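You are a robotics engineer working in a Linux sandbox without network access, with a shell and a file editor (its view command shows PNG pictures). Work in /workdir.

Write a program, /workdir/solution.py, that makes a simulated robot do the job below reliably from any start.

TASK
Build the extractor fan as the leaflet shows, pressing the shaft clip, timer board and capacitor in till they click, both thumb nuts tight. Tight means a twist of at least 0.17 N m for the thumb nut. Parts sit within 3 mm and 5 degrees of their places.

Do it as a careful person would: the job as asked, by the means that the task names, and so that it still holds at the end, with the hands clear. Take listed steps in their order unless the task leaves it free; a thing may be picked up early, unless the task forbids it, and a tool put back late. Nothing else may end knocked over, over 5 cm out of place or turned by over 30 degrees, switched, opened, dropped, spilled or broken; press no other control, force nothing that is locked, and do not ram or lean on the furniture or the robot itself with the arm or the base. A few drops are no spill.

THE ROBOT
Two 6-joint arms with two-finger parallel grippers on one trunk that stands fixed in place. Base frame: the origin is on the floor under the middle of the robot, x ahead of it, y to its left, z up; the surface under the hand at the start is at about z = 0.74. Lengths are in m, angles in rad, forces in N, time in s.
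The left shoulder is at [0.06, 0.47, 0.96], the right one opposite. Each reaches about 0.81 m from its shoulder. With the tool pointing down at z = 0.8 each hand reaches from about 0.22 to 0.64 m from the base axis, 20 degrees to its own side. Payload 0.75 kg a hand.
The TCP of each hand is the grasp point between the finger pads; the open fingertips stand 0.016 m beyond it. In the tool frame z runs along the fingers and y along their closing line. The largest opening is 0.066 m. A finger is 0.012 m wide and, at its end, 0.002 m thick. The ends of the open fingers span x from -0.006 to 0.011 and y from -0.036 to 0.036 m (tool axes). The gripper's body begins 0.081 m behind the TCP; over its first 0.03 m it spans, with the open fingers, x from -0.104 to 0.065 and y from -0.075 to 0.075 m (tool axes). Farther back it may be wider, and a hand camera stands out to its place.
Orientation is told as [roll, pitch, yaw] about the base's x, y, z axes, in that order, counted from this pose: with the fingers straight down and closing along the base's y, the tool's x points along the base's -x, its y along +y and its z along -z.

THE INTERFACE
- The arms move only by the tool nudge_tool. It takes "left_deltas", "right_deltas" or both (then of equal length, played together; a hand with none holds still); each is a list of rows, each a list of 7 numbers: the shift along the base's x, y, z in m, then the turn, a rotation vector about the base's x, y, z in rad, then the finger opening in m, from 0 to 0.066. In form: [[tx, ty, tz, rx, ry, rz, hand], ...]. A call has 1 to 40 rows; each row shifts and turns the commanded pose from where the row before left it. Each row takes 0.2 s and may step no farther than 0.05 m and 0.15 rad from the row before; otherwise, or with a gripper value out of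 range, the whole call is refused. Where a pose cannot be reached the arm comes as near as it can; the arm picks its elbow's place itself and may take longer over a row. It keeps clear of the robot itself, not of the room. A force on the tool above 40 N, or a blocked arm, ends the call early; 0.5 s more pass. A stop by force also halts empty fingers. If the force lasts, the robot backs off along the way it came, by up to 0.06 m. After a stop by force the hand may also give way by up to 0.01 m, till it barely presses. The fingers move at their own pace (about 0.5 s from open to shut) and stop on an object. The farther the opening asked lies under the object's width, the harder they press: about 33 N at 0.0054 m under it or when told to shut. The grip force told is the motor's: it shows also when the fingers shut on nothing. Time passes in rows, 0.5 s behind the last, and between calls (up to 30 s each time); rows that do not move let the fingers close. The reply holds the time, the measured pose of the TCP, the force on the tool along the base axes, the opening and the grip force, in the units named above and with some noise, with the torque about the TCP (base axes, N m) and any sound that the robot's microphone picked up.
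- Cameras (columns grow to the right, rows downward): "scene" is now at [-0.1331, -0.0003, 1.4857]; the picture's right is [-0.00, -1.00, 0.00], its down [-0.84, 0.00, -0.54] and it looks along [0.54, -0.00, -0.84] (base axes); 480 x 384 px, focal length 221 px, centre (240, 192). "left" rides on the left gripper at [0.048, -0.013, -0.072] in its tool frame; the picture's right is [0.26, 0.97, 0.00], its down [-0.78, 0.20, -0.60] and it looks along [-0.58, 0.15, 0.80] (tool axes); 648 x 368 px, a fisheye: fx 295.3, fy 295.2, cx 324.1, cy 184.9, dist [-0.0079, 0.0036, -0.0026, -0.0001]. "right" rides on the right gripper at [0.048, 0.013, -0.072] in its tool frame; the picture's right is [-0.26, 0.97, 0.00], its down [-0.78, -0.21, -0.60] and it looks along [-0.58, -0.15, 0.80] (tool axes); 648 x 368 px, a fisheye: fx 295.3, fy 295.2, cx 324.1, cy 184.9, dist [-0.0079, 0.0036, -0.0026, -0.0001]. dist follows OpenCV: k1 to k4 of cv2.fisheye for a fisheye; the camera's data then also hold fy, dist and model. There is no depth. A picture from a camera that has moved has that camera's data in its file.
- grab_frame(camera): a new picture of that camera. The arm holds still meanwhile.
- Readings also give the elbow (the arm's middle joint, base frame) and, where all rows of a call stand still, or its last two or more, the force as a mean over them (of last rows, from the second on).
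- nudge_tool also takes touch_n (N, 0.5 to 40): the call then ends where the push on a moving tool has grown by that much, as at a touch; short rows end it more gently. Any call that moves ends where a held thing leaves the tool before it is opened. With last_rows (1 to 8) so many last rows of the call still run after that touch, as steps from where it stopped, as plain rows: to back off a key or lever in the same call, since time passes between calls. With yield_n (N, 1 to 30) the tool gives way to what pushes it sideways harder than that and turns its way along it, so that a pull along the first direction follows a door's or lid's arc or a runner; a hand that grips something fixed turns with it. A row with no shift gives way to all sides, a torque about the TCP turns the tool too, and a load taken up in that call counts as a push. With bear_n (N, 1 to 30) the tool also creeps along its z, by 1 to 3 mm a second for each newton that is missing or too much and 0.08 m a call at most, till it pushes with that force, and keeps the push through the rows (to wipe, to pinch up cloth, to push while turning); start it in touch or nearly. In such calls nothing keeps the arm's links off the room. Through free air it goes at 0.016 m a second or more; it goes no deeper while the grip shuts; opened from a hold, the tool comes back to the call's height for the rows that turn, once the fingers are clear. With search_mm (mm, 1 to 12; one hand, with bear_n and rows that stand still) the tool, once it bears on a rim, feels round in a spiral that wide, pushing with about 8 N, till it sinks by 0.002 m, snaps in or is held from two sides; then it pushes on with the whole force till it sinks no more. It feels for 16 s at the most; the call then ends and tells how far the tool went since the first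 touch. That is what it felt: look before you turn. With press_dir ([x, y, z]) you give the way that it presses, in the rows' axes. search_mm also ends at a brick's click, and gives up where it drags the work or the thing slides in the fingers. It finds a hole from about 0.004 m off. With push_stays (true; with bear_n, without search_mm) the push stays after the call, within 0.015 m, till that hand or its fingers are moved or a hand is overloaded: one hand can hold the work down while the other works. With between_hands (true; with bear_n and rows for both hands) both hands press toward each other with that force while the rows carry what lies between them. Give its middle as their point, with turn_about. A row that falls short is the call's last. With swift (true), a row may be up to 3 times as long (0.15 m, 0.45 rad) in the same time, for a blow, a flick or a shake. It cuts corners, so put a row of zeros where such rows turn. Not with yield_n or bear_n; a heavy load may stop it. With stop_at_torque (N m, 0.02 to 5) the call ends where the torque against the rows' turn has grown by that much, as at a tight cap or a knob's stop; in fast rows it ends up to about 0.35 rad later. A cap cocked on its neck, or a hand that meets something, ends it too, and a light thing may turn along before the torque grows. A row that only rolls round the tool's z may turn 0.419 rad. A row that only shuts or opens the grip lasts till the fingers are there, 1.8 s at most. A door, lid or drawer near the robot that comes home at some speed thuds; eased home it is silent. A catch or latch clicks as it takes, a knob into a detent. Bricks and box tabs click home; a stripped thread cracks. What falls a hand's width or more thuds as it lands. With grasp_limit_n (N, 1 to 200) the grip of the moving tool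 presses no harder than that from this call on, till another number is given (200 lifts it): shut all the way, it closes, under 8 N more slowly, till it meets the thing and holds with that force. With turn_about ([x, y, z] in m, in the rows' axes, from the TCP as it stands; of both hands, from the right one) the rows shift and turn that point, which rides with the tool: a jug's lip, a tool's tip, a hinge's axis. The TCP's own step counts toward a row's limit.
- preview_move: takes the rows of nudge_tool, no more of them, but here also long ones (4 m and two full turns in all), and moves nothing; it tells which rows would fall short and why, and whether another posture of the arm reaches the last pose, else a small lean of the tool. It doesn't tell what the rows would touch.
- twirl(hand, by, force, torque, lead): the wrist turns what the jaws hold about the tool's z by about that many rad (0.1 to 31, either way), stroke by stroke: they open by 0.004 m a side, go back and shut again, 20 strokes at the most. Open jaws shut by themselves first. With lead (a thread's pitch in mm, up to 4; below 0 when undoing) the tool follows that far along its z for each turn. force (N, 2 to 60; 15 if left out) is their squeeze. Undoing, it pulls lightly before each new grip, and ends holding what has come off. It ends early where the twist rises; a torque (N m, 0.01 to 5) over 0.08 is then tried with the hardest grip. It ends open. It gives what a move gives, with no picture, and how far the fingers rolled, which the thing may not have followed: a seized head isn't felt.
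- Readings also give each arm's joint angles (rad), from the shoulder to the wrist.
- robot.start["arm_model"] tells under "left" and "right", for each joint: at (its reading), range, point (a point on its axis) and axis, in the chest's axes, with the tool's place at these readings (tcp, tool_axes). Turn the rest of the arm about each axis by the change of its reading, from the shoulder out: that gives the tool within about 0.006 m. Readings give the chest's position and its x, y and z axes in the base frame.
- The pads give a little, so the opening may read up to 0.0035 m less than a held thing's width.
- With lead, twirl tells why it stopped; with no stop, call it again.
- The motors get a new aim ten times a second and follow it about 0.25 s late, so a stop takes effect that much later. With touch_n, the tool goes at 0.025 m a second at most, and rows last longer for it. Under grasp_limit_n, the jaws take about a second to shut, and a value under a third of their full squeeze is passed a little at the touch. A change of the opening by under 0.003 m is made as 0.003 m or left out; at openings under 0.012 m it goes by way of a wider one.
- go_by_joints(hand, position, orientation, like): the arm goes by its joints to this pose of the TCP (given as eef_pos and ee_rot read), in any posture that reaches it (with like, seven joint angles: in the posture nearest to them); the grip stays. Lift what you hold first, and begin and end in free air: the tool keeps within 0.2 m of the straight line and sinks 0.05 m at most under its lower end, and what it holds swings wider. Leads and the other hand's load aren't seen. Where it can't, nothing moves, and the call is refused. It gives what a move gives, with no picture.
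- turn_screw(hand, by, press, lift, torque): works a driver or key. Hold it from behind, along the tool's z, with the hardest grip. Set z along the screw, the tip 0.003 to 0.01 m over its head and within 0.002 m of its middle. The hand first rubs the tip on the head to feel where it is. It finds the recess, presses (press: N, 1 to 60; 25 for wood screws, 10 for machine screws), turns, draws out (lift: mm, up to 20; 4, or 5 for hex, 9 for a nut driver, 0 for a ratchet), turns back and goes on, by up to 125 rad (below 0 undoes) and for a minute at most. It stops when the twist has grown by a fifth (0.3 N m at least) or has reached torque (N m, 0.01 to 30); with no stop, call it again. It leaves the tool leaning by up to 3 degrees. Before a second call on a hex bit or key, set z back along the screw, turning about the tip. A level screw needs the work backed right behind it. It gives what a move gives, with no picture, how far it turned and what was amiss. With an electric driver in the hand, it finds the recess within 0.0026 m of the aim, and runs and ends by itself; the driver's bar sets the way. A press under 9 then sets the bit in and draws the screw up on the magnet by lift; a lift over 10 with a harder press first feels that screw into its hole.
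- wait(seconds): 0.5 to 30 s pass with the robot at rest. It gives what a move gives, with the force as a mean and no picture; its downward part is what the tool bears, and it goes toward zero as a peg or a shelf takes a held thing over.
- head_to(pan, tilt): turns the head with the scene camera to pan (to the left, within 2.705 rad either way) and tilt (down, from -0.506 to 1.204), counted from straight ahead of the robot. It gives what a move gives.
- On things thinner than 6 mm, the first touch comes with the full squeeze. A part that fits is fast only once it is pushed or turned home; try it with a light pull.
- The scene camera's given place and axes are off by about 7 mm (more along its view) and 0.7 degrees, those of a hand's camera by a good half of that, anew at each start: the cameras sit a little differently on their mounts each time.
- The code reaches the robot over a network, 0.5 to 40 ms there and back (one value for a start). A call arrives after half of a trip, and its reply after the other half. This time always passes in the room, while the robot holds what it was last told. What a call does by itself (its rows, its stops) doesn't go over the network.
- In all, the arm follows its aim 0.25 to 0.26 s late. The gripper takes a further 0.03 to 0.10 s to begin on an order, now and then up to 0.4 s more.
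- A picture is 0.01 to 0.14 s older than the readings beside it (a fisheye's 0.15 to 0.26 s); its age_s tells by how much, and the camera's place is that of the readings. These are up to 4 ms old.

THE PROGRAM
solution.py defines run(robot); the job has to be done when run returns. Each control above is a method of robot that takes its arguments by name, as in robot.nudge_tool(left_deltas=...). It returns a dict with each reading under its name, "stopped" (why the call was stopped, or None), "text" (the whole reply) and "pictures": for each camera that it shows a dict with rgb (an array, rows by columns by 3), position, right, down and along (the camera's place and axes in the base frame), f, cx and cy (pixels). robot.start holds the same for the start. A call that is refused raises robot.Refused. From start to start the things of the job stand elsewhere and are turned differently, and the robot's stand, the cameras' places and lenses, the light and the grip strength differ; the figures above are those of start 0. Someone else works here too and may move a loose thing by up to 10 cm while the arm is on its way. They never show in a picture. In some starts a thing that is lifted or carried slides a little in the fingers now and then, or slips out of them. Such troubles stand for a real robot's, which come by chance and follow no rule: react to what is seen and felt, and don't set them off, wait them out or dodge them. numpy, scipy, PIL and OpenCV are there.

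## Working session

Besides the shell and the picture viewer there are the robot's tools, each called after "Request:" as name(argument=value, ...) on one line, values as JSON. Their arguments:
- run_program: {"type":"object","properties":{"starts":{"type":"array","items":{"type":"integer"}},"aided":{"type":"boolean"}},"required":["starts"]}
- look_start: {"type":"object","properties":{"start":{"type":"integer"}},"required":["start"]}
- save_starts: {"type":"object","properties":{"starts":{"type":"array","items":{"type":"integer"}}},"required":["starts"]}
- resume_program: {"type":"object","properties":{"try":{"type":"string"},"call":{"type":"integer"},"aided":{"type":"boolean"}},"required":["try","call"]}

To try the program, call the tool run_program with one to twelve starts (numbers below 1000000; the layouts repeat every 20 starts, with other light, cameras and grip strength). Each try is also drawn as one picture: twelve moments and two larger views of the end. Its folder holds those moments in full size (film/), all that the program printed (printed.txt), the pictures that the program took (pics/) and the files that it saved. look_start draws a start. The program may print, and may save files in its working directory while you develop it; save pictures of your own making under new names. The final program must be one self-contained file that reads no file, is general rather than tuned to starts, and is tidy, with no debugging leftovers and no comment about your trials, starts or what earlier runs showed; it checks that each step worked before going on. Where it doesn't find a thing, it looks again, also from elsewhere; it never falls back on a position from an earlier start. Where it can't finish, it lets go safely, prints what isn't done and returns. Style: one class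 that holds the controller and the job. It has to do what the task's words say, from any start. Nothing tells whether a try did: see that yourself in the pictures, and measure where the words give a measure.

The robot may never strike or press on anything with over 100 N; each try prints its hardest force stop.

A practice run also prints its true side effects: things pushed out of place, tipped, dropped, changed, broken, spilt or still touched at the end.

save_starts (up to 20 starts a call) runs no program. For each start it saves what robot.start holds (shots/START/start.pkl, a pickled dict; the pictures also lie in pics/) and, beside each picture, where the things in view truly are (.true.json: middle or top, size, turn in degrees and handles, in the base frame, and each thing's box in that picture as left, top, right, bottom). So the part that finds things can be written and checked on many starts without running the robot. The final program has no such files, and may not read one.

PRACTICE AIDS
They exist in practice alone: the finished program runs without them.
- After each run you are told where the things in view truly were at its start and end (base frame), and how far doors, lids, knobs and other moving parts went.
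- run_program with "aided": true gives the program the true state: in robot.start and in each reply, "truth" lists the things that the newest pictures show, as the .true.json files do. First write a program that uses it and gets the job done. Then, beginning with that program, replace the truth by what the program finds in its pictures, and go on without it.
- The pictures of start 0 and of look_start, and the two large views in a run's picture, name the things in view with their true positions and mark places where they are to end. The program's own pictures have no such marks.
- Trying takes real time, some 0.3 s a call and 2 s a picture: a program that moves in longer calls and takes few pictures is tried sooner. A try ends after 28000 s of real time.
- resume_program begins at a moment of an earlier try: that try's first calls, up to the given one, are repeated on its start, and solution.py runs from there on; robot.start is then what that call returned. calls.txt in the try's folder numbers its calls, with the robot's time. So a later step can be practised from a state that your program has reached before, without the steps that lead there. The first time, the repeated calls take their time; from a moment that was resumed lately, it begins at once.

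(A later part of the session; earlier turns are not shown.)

```bash
cd /workdir && cat src/d_robot.py src/dd_survey.py
```

```text
class FanBuilder:
    """Drives both arms, keeps track of the parts and builds the fan."""

    class Failed(Exception):
        """A step did not work."""

    def __init__(self, robot):
        self.robot = robot
        self.reading = dict(robot.start)
        self.chain = {hand: self.read_chain(hand) for hand in HANDS}
        self.zero = {hand: np.zeros(6) for hand in HANDS}
        self.mount = {hand: self.read_mount(hand) for hand in HANDS}
        self.mount_error = {hand: np.zeros(6) for hand in HANDS}
        self.aim = {hand: pose(self.read_pose(hand)[:3, 3]) @ TOOL_DOWN for hand in HANDS}
        self.opening = {hand: OPEN for hand in HANDS}
        self.lag = {hand: np.array([[0, -6, 2, 0, -20, 0], [5.5, 13, 7, 2.5, 2.5, 5]]).T / 1000 for hand in HANDS}
        self.lag_doubt = {hand: np.tile(np.diag([0.01, 0.003]) ** 2, (6, 1, 1)) for hand in HANDS}
        self.sightings = []
        self.housing_moves = 0
        self.sounds = ""
        self.where = {}
        self.fitted = []
        self.held = {hand: None for hand in HANDS}
#INIT

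    # ------------------------------------------------------------ kinematics

    def read_chain(self, hand):
        arm = self.reading["arm_model"][hand]
        chest = np.eye(4)
        chest[:3, :3] = np.transpose(self.reading["chest axes"])
        chest[:3, 3] = np.multiply(self.reading["chest position"], 1000)
        tool = pose(np.multiply(arm["tcp"], 1000), Rotation.from_matrix(np.transpose(arm["tool_axes"])).as_rotvec())
        axes = np.array(arm["axis"])[JOINTS] @ chest[:3, :3].T
        return {"at": np.array(arm["at"])[JOINTS], "range": np.array(arm["range"])[JOINTS], "tool": chest @ tool,
                "points": apply(chest, np.array(arm["point"])[JOINTS] * 1000), "axes": axes / norm(axes, axis=1)[:, None]}

    def read_pose(self, hand):
        turn = Rotation.from_euler("xyz", self.reading[hand + "_ee_rot"]).as_rotvec()
        return pose(np.multiply(self.reading[hand + "_eef_pos"], 1000), turn) @ TOOL_DOWN

    def read_mount(self, hand):
        picture = self.reading["pictures"][hand]
        turn = Rotation.from_matrix(np.transpose([picture[key] for key in ("right", "down", "along")])).as_rotvec()
        return inv(self.read_pose(hand)) @ pose(np.multiply(picture["position"], 1000), turn)

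    def forward(self, hand, joints):
        """The tool pose at these joint angles, and its Jacobian."""
        chain = self.chain[hand]
        moved, points, axes = np.eye(4), np.empty((6, 3)), np.empty((6, 3))
        for i, angle in enumerate(joints - chain["at"]):
            points[i], axes[i] = apply(moved, chain["points"][i]), moved[:3, :3] @ chain["axes"][i]
            step = pose(turn=axes[i] * angle)
            step[:3, 3] = points[i] - step[:3, :3] @ points[i]
            moved = step @ moved
        tool = moved @ chain["tool"]
        return tool, np.vstack([np.cross(axes, tool[:3, 3] - points).T, axes.T])

    def solve(self, hand, target, joints):
        """Joint angles near the given ones for a tool pose, and by how much they miss it."""
        weights = np.array([1, 1, 1, 200, 200, 200])
        low, high = self.chain[hand]["range"].T
        for _ in range(30):
            tool, jacobian = self.forward(hand, joints)
            miss = np.r_[target[:3, 3] - tool[:3, 3], cv2.Rodrigues(target[:3, :3] @ tool[:3, :3].T)[0][:, 0]] * weights
            if norm(miss) < 0.02:
                break
            jacobian = jacobian * weights[:, None]
            step = np.linalg.solve(jacobian.T @ jacobian + 20 * np.eye(6), jacobian.T @ miss)
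            joints = np.clip(joints + step * min(1, 0.4 / np.abs(step).max()), low + 0.01, high - 0.01)
        return joints, norm(miss)

    def joints(self, hand):
        """The joint angles as the motors tell them."""
        return self.solve(hand, self.read_pose(hand), np.array(self.reading[hand + "_joint angles"])[JOINTS])[0]

    def tool(self, hand):
        """Where the tool truly is."""
        return self.forward(hand, self.joints(hand) + self.zero[hand])[0]

    def width(self, hand):
        return self.reading[hand + "_width"] * 1000

    # ------------------------------------------------------------ motion

    def call(self, control, **arguments):
        try:
            reply = getattr(self.robot, control)(**arguments)
        except self.robot.Refused as refusal:
            raise self.Failed(f"{control} was refused: {refusal}") from refusal
        self.reading.update(reply)
        self.sounds += " ".join(text for text in reply["text"].split("\n") if text.startswith("heard"))
        return reply

    def resync(self, hand):
        """Takes up the commanded pose again after the robot has changed it by itself."""
        self.aim[hand] = self.forward(hand, self.joints(hand) + self.lag[hand][:, 0])[0]
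        self.lag_doubt[hand][:, 0, 0] += 0.02 ** 2

    def send(self, hand, aims, **options):
        """Commands these poses one after the other; tells whether all of them were played."""
        rows, last = [], self.aim[hand]
        for aim in aims:
            shift, turn = (aim[:3, 3] - last[:3, 3]) / 1000, turn_of(aim @ inv(last))
            pieces = int(max(norm(shift) / 0.049, norm(turn) / 0.148)) + 1
            rows += [[*map(float, np.r_[shift, turn] / pieces), self.opening[hand] / 1000]] * pieces
            last = aim
        self.aim[hand] = last
        rows += [[0.0] * 6 + [self.opening[hand] / 1000]] * 2
        for first in range(0, len(rows), 40):
            reply = self.call("nudge_tool", **{hand + "_deltas": rows[first:first + 40]}, **options)
            if reply["stopped"] or "out of reach" in reply["text"]:
                self.resync(hand)
                return False
        return True

    def drive(self, hand, course, loads=None, learn=True):
        """Follows true joint angles, leading each joint by its sag and friction and by the load it is to exert."""
        start = last = self.joints(hand) + self.zero[hand]
        side, aims = np.zeros(6), []
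        for i, joints in enumerate(course):
            side = np.clip(side + (joints - last) / 0.0012, -1, 1)
            asked = joints - self.zero[hand] + self.lag[hand][:, 0] + self.lag[hand][:, 1] * side
            if loads is not None:
                asked = asked + self.forward(hand, joints)[1].T @ loads[i] / STIFFNESS
            aims.append(self.forward(hand, asked)[0])
            last = joints
        done = self.send(hand, aims)
        if done and learn:
            self.learn_lag(hand, asked, side, self.joints(hand) + self.zero[hand] - start)
        return done

    def learn_lag(self, hand, asked, side, travel):
        """A Kalman step on each joint's sag and friction."""
        behind = asked - self.joints(hand)
        for i in range(6):
            doubt = self.lag_doubt[hand][i]
            doubt += np.diag([0.0007 ** 2 + (0.012 * norm(travel[:3])) ** 2, 0.0003 ** 2])
            way = side[i] if abs(side[i]) == 1 else np.sign(travel[i]) * (abs(travel[i]) > 0.004)
            if way:
                row = np.array([1, way])
                gain = doubt @ row / (row @ doubt @ row + 0.002 ** 2)
                self.lag[hand][i] += gain * (behind[i] - row @ self.lag[hand][i])
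                self.lag[hand][i, 1] = np.clip(self.lag[hand][i, 1], 0.001, 0.04)
                doubt -= np.outer(gain, row @ doubt)

    def course(self, hand, targets):
        joints, course = self.joints(hand) + self.zero[hand], []
        for target in targets:
            joints = self.solve(hand, target, joints)[0]
            course.append(joints)
        return course

    def move(self, hand, target, pace=25.0, learn=True):
        """A straight move at so many mm a row."""
        return self.drive(hand, self.course(hand, straight(self.tool(hand), target, pace)), learn=learn)

    def settle(self, hand, target, slack=0.5, tries=6, point=(0, 0, TIP)):
        """Corrects till the given point of the tool is within slack of where the target pose puts it."""
        for _ in range(tries):
            tool = self.tool(hand)
            miss = apply(target, point) - apply(tool, point)
            if norm(miss * (1, 1, 0.6)) < slack and norm(turn_of(target @ inv(tool))) < 0.012 + 0.01 * slack:
                return True
            self.move(hand, target)
        return False

    def travel(self, hand, target, gap=25.0):
        """Goes up, across by the joints and down to the target, clear of everything known."""
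        heights, skin = widened(self.heights(), 14), np.vstack([finger_skin(self.opening[hand])[::3], HAND_SKIN])
        if self.held[hand]:
            name, hold = self.held[hand]
            skin = np.vstack([skin, apply(hold, footprint(name))])
        for _ in range(3):
            start = self.tool(hand)
            begin, end = postures(hand, np.array([within_reach(hand, start), within_reach(hand, target)]))[0]
            count = int(max(norm(target[:3, 3] - start[:3, 3]) / 30, np.abs(end - begin).max() / 0.11)) + 2
            across = [self.forward(hand, joints)[0] for joints in np.linspace(begin, end, count)]
            level = max(tool[2, 3] + gap - headroom(heights, apply(tool, skin)) for tool in across)
            across = [within_reach(hand, raised(tool, max(level, z) - tool[2, 3]))
                      for tool, z in zip(across, np.linspace(start[2, 3], target[2, 3], count))]
            if self.drive(hand, self.course(hand, straight(start, across[0], 15) + across[1:]
                                            + straight(across[-1], target, 15))):
                return
        raise self.Failed("the arm did not get through")

    def press(self, hand, target, force, rows=3, before=0.0):
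        """Aims at the target and bears down on what is in the way, from one force to another."""
        joints = self.course(hand, [target])[0]
        loads = [np.array([0, 0, -f, 0, 0, 0]) for f in np.linspace(before, force, rows + 1)[1:]]
        return self.drive(hand, [joints] * rows, loads, learn=False)

    def grip(self, hand, opening, force=None):
        self.opening[hand] = float(np.clip(opening, 0, OPEN))
        self.send(hand, [self.aim[hand]], **({} if force is None else {"grasp_limit_n": force}))
        return self.width(hand)

    # ------------------------------------------------------------ seeing and calibrating

    def look(self, hand):
        picture = self.call("grab_frame", camera=hand)["pictures"][hand]
        view = {"hand": hand, "rgb": picture["rgb"], "features": features(picture["rgb"]), "joints": self.joints(hand),
                "lens": (picture["f"], picture["fy"], picture["cx"], picture["cy"], *picture["dist"]),
                "fingers": fingers(self.width(hand)), "width": self.width(hand)}
        view["tints"], view["shown"] = tints(self.locate_view(view))
        return view

    def camera(self, hand, joints, zero, error):
        tool = self.forward(hand, joints + zero)[0]
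        return tool, tool @ pose(error[:3]) @ self.mount[hand] @ pose(turn=error[3:])

    def locate_view(self, view):
        hand = view["hand"]
        view["tool"], view["camera"] = self.camera(hand, view["joints"], self.zero[hand], self.mount_error[hand])
        return view

    def sight_housing(self, view, sigma, tries):
        """Measures the camera against the housing and keeps that for the calibration."""
        axes = pose(self.where["housing"][:3, 3] + (0, 0, 50))
        found = fit(view, SHAPES["housing"], self.where["housing"], sigma, axes, tries=tries)
        if found["match"] < 0.5 or found["found"] < 70:
            return False
        spread = inv(found["information"] * 2 + np.diag([0.01] * 3 + [100] * 3)) + np.diag([0.15] * 3 + [0.001] * 3) ** 2
        self.sightings.append({"hand": view["hand"], "joints": view["joints"], "stand": self.housing_moves,
                               "seen": inv(view["camera"]) @ found["place"], "root": np.linalg.cholesky(inv(spread)).T})
        self.calibrate()
        return True

    def calibrate(self):
        """Finds the joints' zeros, the cameras' seats and the housing's places that fit all sightings."""
        stands = sorted({s["stand"] for s in self.sightings})
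        spread = np.tile([0.02, 0.006, 0.006, 0.035, 0.03, 0.04, 2.5, 2.5, 2.5, 0.006, 0.006, 0.006], 2)
        guess = [np.r_[self.zero[hand], self.mount_error[hand]] for hand in HANDS]
        for stand in stands:
            s = next(s for s in self.sightings if s["stand"] == stand)
            hand = s["hand"]
            place = self.camera(hand, s["joints"], self.zero[hand], self.mount_error[hand])[1] @ s["seen"]
            guess.append([place[0, 3], place[1, 3], yaw_of(place)])

        def misses(x):
            out = [x[:24] / spread]
            for s in self.sightings:
                own = x[12 * HANDS.index(s["hand"]):][:12]
                seen = self.camera(s["hand"], s["joints"], own[:6], own[6:])[1] @ s["seen"]
                true = flat(*x[24 + 3 * stands.index(s["stand"]):][:3])
                shift = apply(seen, (0, 0, 50)) - apply(true, (0, 0, 50))
                out.append(s["root"] @ np.r_[shift, cv2.Rodrigues(seen[:3, :3] @ true[:3, :3].T)[0][:, 0]])
            return np.concatenate(out)

        scale = np.r_[spread, [5, 5, 0.05] * len(stands)]
        x = least_squares(misses, np.concatenate(guess), x_scale=scale, loss="soft_l1", f_scale=2, max_nfev=15).x
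        for i, hand in enumerate(HANDS):
            self.zero[hand], self.mount_error[hand] = x[12 * i:12 * i + 6], x[12 * i + 6:12 * i + 12]
        self.put("housing", flat(*x[-3:]))
        errors = norm(misses(x)[24:].reshape(-1, 6), axis=1)
        if errors.max() > 7 and sum(s["hand"] == self.sightings[errors.argmax()]["hand"] for s in self.sightings) > 4:
            del self.sightings[errors.argmax()]
            return self.calibrate()
        return errors


    # ------------------------------------------------------------ finding things

    def vantage(self, hand, point, turn, lean, distance):
        """The reachable tool pose that shows a point most nearly from the wished side, slope and distance."""
        choices = corners(turn * np.linspace(1, 0, 5), lean + np.arange(0, 1.05, 0.15), distance * 1.2 ** np.arange(6))
        choices = choices[np.argsort(norm((choices - (turn, lean, distance)) / (0.5, 0.25, 80), axis=1))]
        tools = np.array([tool_at(point, bearing(hand, point) + side, slope) @ pose((0.33 * far - 48, 0, 72 - 0.94 * far))
                          for side, slope, far in choices])
        heights, skin = widened(self.heights(), 20), np.vstack([finger_skin(OPEN)[::3], HAND_SKIN])
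        for tool in tools[strain(hand, tools) < 2]:
            points = apply(tool, skin)
            if headroom(heights, points) > 25 and points[:, 2].min() > TABLE + 110:
                return tool
        return None

    def survey(self, hand, turn=0.0):
        """Pictures of one side of the table."""
        side, views = 1 if hand == "left" else -1, []
        self.park(OTHER[hand])
        self.opening[hand] = OPEN
        for x, y, lean in SURVEY:
            self.travel(hand, within_reach(hand, tool_at((x, side * y, 1040), turn, lean)))
            views.append(self.look(hand))
        return views

    def study_housing(self, hand, sides):
        """Calibrates an arm by looking at the housing from several sides."""
        self.park(OTHER[hand])
        self.opening[hand] = OPEN
        been = []
        for turn, lean in sides:
            tool = self.vantage(hand, self.where["housing"][:3, 3] + (0, 0, 40), turn, lean, 210)
            if tool is None or any(np.allclose(tool, other) for other in been):
                continue
            been.append(tool)
            self.travel(hand, tool)
            rough = sum(s["hand"] == hand for s in self.sightings) < 3
            seen = self.sight_housing(self.look(hand), (12, 12, 6, 3, 3, 4) if rough else (3, 3, 3, 1, 1, 1), 3000 if rough else 600)
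            self.note("study", hand, turn, lean, seen)

    def detect(self, views, name, slack=1.0):
        """Searches the pictures for a part, leaving out what is known; gives its place or None."""
        kind, masks = kind_of(name), []
        for view in views:
            masks.append(view["shown"].copy())
            for other, place in self.where.items():
                if other not in (name, "holder") and {name, other} != {"flap", "board"}:
                    masks[-1] &= ~silhouette(view, apply(place, footprint(other)))
        best, best_merit = None, 0.0
        for spot, contrast in likely_spots(views, masks, *LOOKS[kind]):
            if contrast < best_merit / 2:
                break
            patch = spot + np.vstack([circle(LOOKS[kind][1]), circle(LOOKS[kind][1] / 2)])
            worth = [sample(mask.astype(np.float32), project(v["lens"], apply(inv(v["camera"]), patch))).mean()
                     - norm(spot - v["camera"][:3, 3]) / 1200 for v, mask in zip(views, masks)]
            chosen = [views[i] for i in np.argsort(worth)[::-1][:2] if worth[i] > max(max(worth) - 0.25, 0)]
            if not chosen:
                continue
            sigma = np.array([6 + LOOKS[kind][1] / 12] * 2 + [1, 0.5, 0.5, 0]) * slack + (0, 0, 0, 0, 0, 12)
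            fits = [self.match(chosen[0], name, place, sigma) for place in stances(name, *spot[:2])]
            fits = [max(fits, key=lambda f: f["found"] * f["match"])]
            fits += [self.match(view, name, fits[0]["place"], sigma * (0.6, 0.6, 1, 1, 1, 0.2)) for view in chosen[1:]]
            match = np.mean([f["match"] for f in fits])
            self.note("candidate", name, spot[:2], contrast, [round(float(f["match"]), 2) for f in fits])
            if fits[0]["match"] > 0.4 and match > 0.35 and match * contrast > best_merit:
                best, best_merit = fits[0]["place"], match * contrast
        return best

    def match(self, view, name, place, sigma, tries=600):
        axes = pose(apply(place, footprint(name).mean(0)))
        return fit(view, SHAPES[kind_of(name)], place, np.array(sigma, float), axes, self.blockers(view, name), tries)

    def face(self, views, name):
        """Turns a part's place round if its marked face shows on the other side; tells how sure that is."""
        turn, points, normal = MARKS[name]
        evidence = 0.0
        for view in views:
            found = self.match(view, name, self.where[name], (5, 5, 1, 0.5, 0.5, 2))
            for sign, place in ((1, found["place"]), (-1, found["place"] @ turn)):
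                sight = apply(inv(place), view["camera"][:3, 3]) - points.mean(0)
                pixels = project(view["lens"], apply(inv(view["camera"]) @ place, points))
                if found["match"] > 0.45 and sight @ normal > 0.3 * norm(sight) \
                        and sample(view["shown"].astype(np.float32), pixels).min() > 0.5:
                    plain = likeness(sample(view["tints"], pixels), LOOKS[name][0]).mean()
                    self.note("face", name, sign, plain, sight @ normal / norm(sight))
                    evidence += sign * (0.5 - plain)
        if evidence < 0:
            self.where[name] = self.where[name] @ turn
        return abs(evidence)
```

```bash
cd /workdir && cat src/e_handle.py dev/hooks.py build.py ds.py t26.py
```

```text
    # ------------------------------------------------------------ planning

    def heights(self, *without):
        things = [(flat(0, 0), PLATFORM + LEAFLET)]
        return relief(things + [(place, SHAPES[kind_of(name)]["solids"]) for name, place in self.where.items()
                                if name not in without])

    def maps(self, *without):
        """Height maps for the fingers (tight and roomy) and for the rest of the hand."""
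        heights = self.heights(*without)
        return [widened(heights, margin) for margin in (2, 6, 8)]

    def blockers(self, view, *without):
        things = [(place, SHAPES[kind_of(name)]["solids"]) for name, place in self.where.items()
                  if name not in without and norm(place[:2, 3] - view["camera"][:2, 3]) < 350]
        held = self.held[view["hand"]]
        if held and held[0] not in without:
            things.append((view["tool"] @ held[1], SHAPES[kind_of(held[0])]["solids"]))
        return things

    def gape(self, name):
        return min(OPEN, HANDLING[kind_of(name)][0] + 14)

    def options(self, hand, name, place, maps, lean_cost=2.0, holds=None):
        """For each grasp of a part at a place: the least cost and the tool pose that has it."""
        holds = np.array(grasps(name) if holds is None else holds)
        tools = equivalents(name, place)[None] @ holds[:, None]
        every = tools.reshape(-1, 4, 4)
        costs = (strain(hand, every) + strain(hand, raised(every, 45))) / 2 + lean_cost * lean_of(every) ** 2 \
            + np.where(np.abs(every[:, 2, 1]) > 0.14, np.inf, 0)
        costs, skin = costs.reshape(len(holds), -1), finger_skin(self.gape(name))
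        least, chosen = np.full(len(holds), np.inf), tools[:, 0].copy()
        for i in range(len(holds)):
            for k in np.argsort(costs[i]):
                if costs[i, k] >= least[i]:
                    break
                tight, roomy, wide = (headroom(heights, apply(tools[i, k], points))
                                      for heights, points in zip(maps, (skin, skin, HAND_SKIN)))
                cost = costs[i, k] + (np.inf if tight < 0.3 or wide < 4 else (roomy < 0.3) + 0.5 * (wide < 15))
                if cost < least[i]:
                    least[i], chosen[i] = cost, tools[i, k]
        return least, chosen

    def free_places(self, name, keep_off=()):
        """Places on the table, within reach, where a part could be put down."""
        big = name in ("cover", "housing")
        things = [(place, SHAPES["housing"]["solids"]) for place in keep_off]
        heights = widened(np.maximum(self.heights(name), relief(things)), 22)
        step = 60 if big or name == "capacitor" else 30
        places = [place for x in range(240, 560, step) for y in range(-420, 421, step) for place in rests(name, x, y)]
        return [place for place in places if headroom(heights, apply(place, footprint(name))) > -1]

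    def route(self, name, goals, lean_cost, keep_off=()):
        """The first leg of the best way to one of the goals, by regrasping on the table if need be.

        It gives the hand, its pose at the pick, the place to go to and whether that is a goal."""
        maps = self.maps(name)

        def rate(place, lean):
            costs, tools = zip(*[self.options(hand, name, place, maps, lean) for hand in HANDS])
            return np.concatenate(costs), np.concatenate(tools)

        places = [self.where[name], *goals]
        here, tools = rate(places[0], 2.0)
        costs = [here] + [rate(goal, lean_cost)[0] for goal in goals]
        if min((here + cost).min() for cost in costs[1:]) > here.min() + min(c.min() for c in costs[1:]) + RELAY_COST:
            places += self.free_places(name, keep_off)
            costs += [rate(place, 2.0)[0] + 0.2 for place in places[len(costs):]]
        costs, spots = np.array(costs), np.array([place[:2, 3] for place in places])
        legs = np.array([(cost + costs).min(1) + norm(spots - spot, axis=1) / 600 for cost, spot in zip(costs, spots)])
        totals, before = dijkstra(legs + RELAY_COST, indices=0, return_predecessors=True)
        end = first = 1 + totals[1:1 + len(goals)].argmin()
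        if not np.isfinite(totals[end]):
            raise self.Failed(f"there is no way to carry the {name}")
        while before[first] != 0:
            first = before[first]
        best = (costs[0] + costs[first]).argmin()
        self.note("route", name, HANDS[2 * best // len(here)], totals[end], lean_of(tools[best]), places[first][:3, 3], first == end)
        return HANDS[2 * best // len(here)], tools[best], places[first], first == end

    def seat(self, name):
        """Where a part belongs; the impeller and the clip go where the shaft was seen."""
        point = np.array(SEATS[name][0], float)
        base = {"impeller": "motor", "clip": "impeller", "filter": "ring"}.get(name)
        if base in self.fitted:
            point[:2] = apply(inv(self.where["housing"]), self.where[base][:3, 3])[:2]
        return self.where["housing"] @ pose(point)

    # ------------------------------------------------------------ handling

    def park(self, hand):
        target = tool_at((300, 540 if hand == "left" else -540, 960), 0)
        if norm(self.tool(hand)[:3, 3] - target[:3, 3]) > 40:
            self.travel(hand, target)

    def put(self, name, place):
        """Notes where a part is; what is fitted goes along with the housing."""
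        if name == "housing" and name in self.where:
            for other in self.fitted:
                self.where[other] = place @ inv(self.where[name]) @ self.where[other]
        self.where[name] = place

    def spot(self, view, name, sigma, tries=600):
        """Measures a part that lies near its known place; tells whether it is there."""
        place = self.where[name]
        axes = pose(apply(place, footprint(name).mean(0)))
        found = fit(view, SHAPES[kind_of(name)], place, np.array(sigma, float), axes, self.blockers(view, name), tries)
        self.note("spot", name, found)
        if found["match"] < 0.35:
            return False
        self.put(name, found["place"])
        return True

    def check_hold(self, hand, view, sigma=(1.5, 0.6, 1.5, 1, 3, 1)):
        """Measures how the part lies in the fingers; tells whether it is still there."""
        name, hold = self.held[hand]
        found = fit(view, SHAPES[kind_of(name)], view["tool"] @ hold, np.array(sigma, float), view["tool"] @ pose((2, 0, 9)),
                    self.blockers(view, name), 600)
        self.note("hold", name, found)
        if found["match"] < 0.3:
            return False
        self.held[hand] = name, inv(view["tool"]) @ found["place"]
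        return True

    def pick(self, hand, name, tool):
        """Takes a part, looking at it on the way, and lifts it a little."""
        width, _, squeeze, _ = HANDLING[kind_of(name)]
        self.park(OTHER[hand])
        hold = inv(tool) @ self.where[name]
        rise = apply(self.where[name], footprint(name))[:, 2].max() + 12 - apply(tool, (7, 0, TIP))[2]
        self.opening[hand] = OPEN
        self.travel(hand, within_reach(hand, raised(tool, rise + 12)))
        loose = name in ("flap", "board")
        if not self.spot(self.look(hand), name, (5, 5, 1, 0.3 + loose, 0.3 + loose, 4)):
            raise self.Failed(f"the {name} is not where it was")
        self.opening[hand] = self.gape(name)
        self.settle(hand, raised(self.where[name] @ inv(hold), rise - 6), 1.0, 3)
        self.spot(self.look(hand), name, (1.5, 1.5, 1, 0.3, 0.3, 1))
        tool = self.where[name] @ inv(hold)
        self.move(hand, raised(tool, 3), 6)
        self.settle(hand, tool, 0.6, 4)
        self.look(hand)
        got = self.grip(hand, 0, squeeze)
        self.held[hand] = name, inv(self.tool(hand)) @ self.where.pop(name)
        self.note("grip", name, got, self.reading[hand + "_finger_force"], twist_of(inv(tool) @ self.tool(hand)))
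        self.move(hand, within_reach(hand, raised(self.tool(hand), 30)), 6)
        return self.check_hold(hand, self.look(hand), (3, 1, 2, 2, 4, 4) if name == "housing" else (1.5, 0.6, 1.5, 1, 3, 1))

    def release(self, hand, rise=35):
        name, hold = self.held[hand]
        self.where[name], self.held[hand] = self.tool(hand) @ hold, None
        self.grip(hand, self.width(hand) + 10)
        self.move(hand, within_reach(hand, raised(self.tool(hand), rise)), 8)

    def posed(self, hand, place):
        """The best of the like places for the part in the hand."""
        name, hold = self.held[hand]
        cost, tool = self.options(hand, name, place, self.maps(), holds=[inv(hold)])
        if not np.isfinite(cost[0]):
            tools = equivalents(name, place) @ inv(hold)
            tool = [tools[np.argmin(strain(hand, tools) + 10 * np.abs(tools[:, 2, 1]))]]
            self.note("no clear pose")
        return tool[0] @ hold

    def load(self, hand):
        return self.reading[hand + "_mean force"][2]

    def lower(self, hand, target, force=5.0, step=5.0):
        """Goes down toward the target till something bears that force; tells how far above it the tool stays."""
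        free = self.load(hand)
        for _ in range(30):
            gap = self.tool(hand)[2, 3] - target[2, 3]
            if gap < 0.3 or self.load(hand) - free > force:
                break
            self.move(hand, raised(target, max(gap - step, -1)), 1.5, learn=False)
            self.note("lower", self.tool(hand)[:3, 3] - target[:3, 3], self.reading[hand + "_mean force"])
        return self.tool(hand)[2, 3] - target[2, 3]

    def bear(self, hand, target, force):
        """Presses down, following what gives way; tells how far above the target the tool ends."""
        before = 0.0
        for level in [*np.linspace(0, force, 2 + int(force / 8))[1:], force]:
            gap = self.tool(hand)[2, 3] - target[2, 3]
            self.press(hand, raised(target, gap), level, 3, before)
            before = level
            self.note("bear", level, self.tool(hand)[:3, 3] - target[:3, 3], self.reading[hand + "_mean force"])
        gap = self.tool(hand)[2, 3] - target[2, 3]
        self.press(hand, self.tool(hand), 1, 2, before)
        return gap

    def set_down(self, hand, place):
        name = self.held[hand][0]
        place = self.posed(hand, place)
        self.travel(hand, raised(place, 10) @ inv(self.held[hand][1]))
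        self.check_hold(hand, self.look(hand))
        tool = place @ inv(self.held[hand][1])
        self.settle(hand, raised(tool, 4), 1.0, 2)
        self.lower(hand, raised(tool, -3), 3 + 4 * (name == "housing"), 3)
        self.release(hand)
        self.where[name] = place

    def bring(self, name, goals, lean_cost, keep_off=()):
        """Takes a part, regrasping it as needed, till a hand holds it in a way fit for one of the goals."""
        for _ in range(5):
            hand, tool, place, final = self.route(name, goals(), lean_cost, keep_off)
            self.pick(hand, name, tool)
            if final:
                return hand, place
            self.set_down(hand, place)
        raise self.Failed(f"the {name} could not be brought near")

    def insert(self, hand, name):
        """Lowers the held part into its seat; tells how far above it the part stays."""
        entry = SEATS[name][1]
        turn = inv(self.seat(name)) @ self.posed(hand, self.seat(name))

        def target(height=0.0):
            return raised(self.seat(name) @ turn @ inv(self.held[hand][1]), height)

        self.travel(hand, within_reach(hand, target(max(entry + 15, 70 - SEATS[name][0][2]))))
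        for sigma in ((3, 3, 1, 0.3, 0.3, 2), (1, 1, 0.5, 0.2, 0.2, 0.5)):
            view = self.look(hand)
            self.check_hold(hand, view)
            self.spot(view, "housing", sigma)
            self.settle(hand, target(entry + 12), 1.0, 2)
            self.settle(hand, target(entry + 4), 0.4, 5, self.held[hand][1][:3, 3])
        self.look(hand)
        gap = self.lower(hand, target(-2), 6) - 2
        self.note("inserted", name, gap)
        self.look(hand)
        return target(), gap

    def fit_part(self, name, force):
        hand, _ = self.bring(name, lambda: [self.seat(name)], 12.0)
        target, gap = self.insert(hand, name)
        self.sounds = ""
        gap = self.bear(hand, target, force)
        self.note("pressed", name, gap, self.sounds)
        self.check_hold(hand, self.look(hand), (2, 1, 4, 2, 3, 2))
        self.release(hand)
        self.fitted.append(name)
        self.grip(hand, OPEN)
        view = self.look(hand)
        self.spot(view, "housing", (2, 2, 1, 0.3, 0.3, 1))
        self.spot(view, name, (2, 2, 2, 1.5, 1.5, 1.5))
        self.note("seated", name, twist_of(inv(self.where["housing"]) @ self.where[name])[:3], np.degrees(tilt_of(self.where[name])))

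    def note(self, *what):
        pass

import pickle, time, traceback
np.set_printoptions(precision=2,suppress=True,linewidth=220)
NAMES={'fan housing':'housing','draught flap':'flap','rubber motor mount':'mount','fan motor':'motor','blue impeller':'impeller','grey inlet ring':'ring','round lint filter':'filter','grille cover':'cover','red shaft clip':'clip','timer board':'board','capacitor':'capacitor','thumb nut':'nut','small slotted holder':'holder','leaflet':'leaflet'}
class Dev(FanBuilder):
    def __init__(self,robot):
        self.f=open('out.txt','w'); self.n=0; self.views=[]; self.truth=robot.start.get('truth',[]); self.t0=time.process_time()
        super().__init__(robot)
    def log(self,*a): print('[%d %.0fs]'%(self.n,self.reading['t']),*[round(float(x),2) if isinstance(x,(float,np.floating)) else x for x in a],file=self.f,flush=True)
    def call(self,control,**k):
        r=super().call(control,**k); self.n+=1
        if control=='grab_frame': self.pic={a:b for a,b in r['pictures'][k['camera']].items() if a!='rgb'}
        if r.get('truth'): self.truth=r['truth']
        if control!='grab_frame':
            odd=[l for l in r['text'].split('\n') if l and not l.startswith(('t:','left_','right_','chest','head','left joints','right joints'))]
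            if odd or r['stopped']: self.log('  !!',control,r['stopped'],odd)
        return r
    def look(self,hand,*a,**k):
        v=super().look(hand,*a,**k); v['n']=self.n; v['pic']=self.pic; v['read']={a:b for a,b in self.reading.items() if a.startswith(hand)}
        import copy
        self.views.append({**{a:b for a,b in v.items() if a not in('features','fingers','rgb','tints','shown')},'jpg':cv2.imencode('.png',v['rgb'])[1],'truth':self.truth,'where':copy.deepcopy(self.where),'held':copy.deepcopy(self.held),'fitted':list(self.fitted)})
        return v
    def tr(self,name):
        return [(np.array(t['centre'])*1000,t['yaw'],t['tilt']) for t in self.truth if NAMES.get(t['name'])==name]
    def true_place(self,name,i=0):
        c,yaw,tilt=self.tr(name)[i]; yaw=np.radians(yaw)
        if name=='housing': return flat(c[0],c[1],yaw)@pose((0,-11.5,0))
        return flat(c[0],c[1],yaw,750. if name in('flap','board') else TABLE)
    def save(self):
        self.log('cpu',time.process_time()-self.t0)
        pickle.dump(dict(views=self.views,zero=self.zero,merr=self.mount_error,mount=self.mount,lag=self.lag,chain=self.chain),open('views.pkl','wb'))
    def state(self,name):
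        pickle.dump({k:v for k,v in self.__dict__.items() if k not in('robot','f','views','reading')}|{'reading':{a:b for a,b in self.reading.items() if a not in('pictures','truth')}},open(name,'wb'))
def _note(self,*w):
    out=[]
    for x in w:
        if isinstance(x,dict): out+=[x['change'][:3],np.degrees(x['change'][3:]),'found %.0f match %.2f'%(x['found'],x['match'])]; self.views[-1].setdefault('fits',[]).append((w[1],x['place']))
        else: out.append(x)
    self.log(*out)
Dev.note=_note
def calib(b,h):
    H=b.where['housing']; c=H[:3,3]; az=bearing(h,c)
    for dh,lean,back,z in ((0,0.1,40,170),(0.9,0.0,20,140),(-0.9,0.0,20,140),(0,0.5,110,130),(0.7,0.45,90,150),(-0.7,0.45,90,150),(1.9,0,10,140),(-1.9,0,10,140)):
        hd=az+dh; T0=tool_at(c+[0,0,z]-back*np.array([np.cos(hd),np.sin(hd),0]),hd,lean); T=within_reach(h,T0)
        if not np.isfinite(strain(h,T[None])[0]) or (norm(T-T0)>60 and abs(dh)>1): continue
        b.travel(h,T); v=b.look(h); n=sum(s['hand']==h for s in b.sightings)
        ok=b.sight_housing(v,(10,10,6,3,3,3) if n<3 else (3,3,3,1,1,1),3000 if n<3 else 600)
        if not ok: b.log('sight failed',dh,lean)
    b.log(h,b.zero[h]*1000,b.mount_error[h][:3],b.mount_error[h][3:]*1000,b.where['housing'][:2,3],norm(b.calibrate(),axis=1))
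def take_truth(b):
    for n in NAMES.values():
        for i,(c,yaw,tilt) in enumerate(b.tr(n)):
            if n=='leaflet': continue
            T=b.true_place(n,i)
            if n=='capacitor': T=T@pose((0,0,12.5),(0,np.pi/2,0))@pose((0,0,-27))
            if n=='board': T=T@pose((-5.5,0,0),(0,0.02,0))
            k=n
            if n=='nut': k='nut 1' if 'nut 1' not in b.where or norm(b.where['nut 1'][:2,3]-T[:2,3])<5 else 'nut 2'
            b.where.setdefault(k,T)
def aided_start(b):
    take_truth(b)
    for h in HANDS: b.park(h)
    for h in HANDS:
        for y in(100,400):
            b.travel(h,tool_at((380,y if h=='left' else -y,1020),0,0.2)); b.look(h); take_truth(b)
        b.park(h)
    b.log(sorted(b.where))
def run(robot):
    if STATE:
        import base64,zlib
        b=Dev.__new__(Dev); d=pickle.loads(zlib.decompress(base64.b64decode(STATE)))
        b.__dict__.update(d); b.robot=robot; b.f=open('out.txt','w'); b.views=[]; b.reading={**d.get('reading',{}),**robot.start}; b.t0=time.process_time()
        if 'left_eef_pos' not in b.reading: b.reading.update(robot.wait(seconds=0.5)); b.n+=1
    else: b=Dev(robot)
    try: experiment(b)
    except Exception: b.log(traceback.format_exc()); print('EXC',traceback.format_exc()[-300:])
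    b.save()
def true_rel(b,n):
    if b.tr(kind_of(n)) and b.tr('housing'):
        for c,yaw,tilt in b.tr(kind_of(n)): b.log('TRUE',n,apply(inv(b.true_place('housing')),c),round(yaw-b.tr('housing')[0][1]),tilt,'H',b.tr('housing')[0][:2])
"""python3 build.py [dev/eX.py [runs/RUN/stateN.pkl]]"""
import sys,glob,re,base64,zlib
src=''.join(open(f).read() for f in sorted(glob.glob('src/*.py'))).replace('#INIT\n','')
open('core.py','w').write(src)
if len(sys.argv)>1:
    src=src+open('dev/hooks.py').read()+open(sys.argv[1]).read()
    src+='\nSTATE=%r\n'%(base64.b64encode(zlib.compress(open(sys.argv[2],'rb').read())) if len(sys.argv)>2 else None)
open('solution.py','w').write(src); compile(src,'solution.py','exec')
"dataset helpers: survey runs of all 20 layouts"
from dv import *
NAMES={'fan housing':'housing','draught flap':'flap','rubber motor mount':'mount','fan motor':'motor','blue impeller':'impeller','grey inlet ring':'ring','round lint filter':'filter','grille cover':'cover','red shaft clip':'clip','timer board':'board','capacitor':'capacitor','thumb nut':'nut','small slotted holder':'holder'}
def runof(s): return f'015_start{s}' if s<10 else f'016_start{s}'
def true_where(views):
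    W={}
    for v in views:
        for t in v['truth']:
            n=NAMES.get(t['name'])
            if not n: continue
            c=np.array(t['centre'])*1000; yaw=np.radians(t['yaw'])
            T=flat(c[0],c[1],yaw,750. if n in('flap','board') else TABLE)
            if n=='housing': T=T@pose((0,-11.5,0))
            if n=='capacitor': T=T@pose(turn=(0,0,np.pi))@LYING
            if n=='board': T=T@pose((-5.5,0,0),(0,0.02,0))
            if n=='nut': n='nut 1' if 'nut 1' not in W or norm(W['nut 1'][:2,3]-T[:2,3])<5 else 'nut 2'
            W.setdefault(n,T)
    return W
def data(s):
    b,V=load(runof(s)); st=pickle.load(open(f'runs/{runof(s)}/state60.pkl','rb'))
    b.sightings=st['sightings']; return b,V,true_where(V)
def layouts():
    try: return pickle.load(open('layouts.pkl','rb'))
    except FileNotFoundError:
        L={s:data(s)[2] for s in range(20)}; pickle.dump(L,open('layouts.pkl','wb')); return L
from ds import *
import time
for s in eval(sys.argv[1]):
    b,V,W=data(s); t=time.time(); out=[]; log=[]
    b.note=lambda *a: log.append(a)
    b.sightings=[]; b.zero={h:np.zeros(6) for h in HANDS}; b.mount_error={h:np.zeros(6) for h in HANDS}
    V=[feat(b.locate_view(v)) for v in V]; S=V[:12]
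    p=b.detect(S[:6],'housing',3)
    if p is None: print(s,'NO HOUSING',log); continue
    b.where['housing']=flat(p[0,3],p[1,3],yaw_of(p)); out.append('first %s %.0f'%((p-W['housing'])[:2,3].round(),np.degrees(wrap(yaw_of(p)-yaw_of(W['housing'])))))
    out.append(sorted([(round(float(l[3]),2),l[4]) for l in log])[::-1][:2])
    r=''
    for v in V[12:]+S:
        b.locate_view(v); rough=sum(x['hand']==v['hand'] for x in b.sightings)<3
        r+='01'[b.sight_housing(v,(12,12,6,3,3,4) if rough else (3,3,3,1,1,1),3000 if rough else 600)]
    m=b.calibrate(); out.append(f"{r} {len(m)} {m.max():.1f} {(b.where['housing']-W['housing'])[:2,3].round()} {time.time()-t:.0f}s")
    S=[b.locate_view(v) for v in S]
    for n in PARTS[1:]:
        log.clear(); p=b.detect(S,n)
        if p is None: out.append(f'{n} MISSING'); continue
        b.where[n]=p
        if n in MARKS:
            e=b.face(S,n); p=b.where[n]; out.append((n,round(float(e),1),[(l[2],round(float(l[3]),1)) for l in log if l[0]=='face']))
        c=footprint(n).mean(0)
        ref=min([W[k] for k in W if kind_of(k)==kind_of(n)],key=lambda T:norm(apply(T,c)-apply(p,c)))
        e=norm(apply(ref,c)-apply(p,c)); ax=2 if n=='capacitor' else 0
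        a=np.degrees(np.arccos(np.clip(ref[:3,ax]@p[:3,ax],-1,1)))
        if n in('cover','flap'): a=min(a,180-a)
        if HANDLING[kind_of(n)][3]>2 and n!='capacitor': a=0
        if e>16 or a>6: out.append(f'{n} e{e:.0f} a{a:.0f}')
    print(s,'%.0fs'%(time.time()-t),out,flush=True)
    pickle.dump(b.where,open(f'/tmp/where{s}.pkl','wb'))
```

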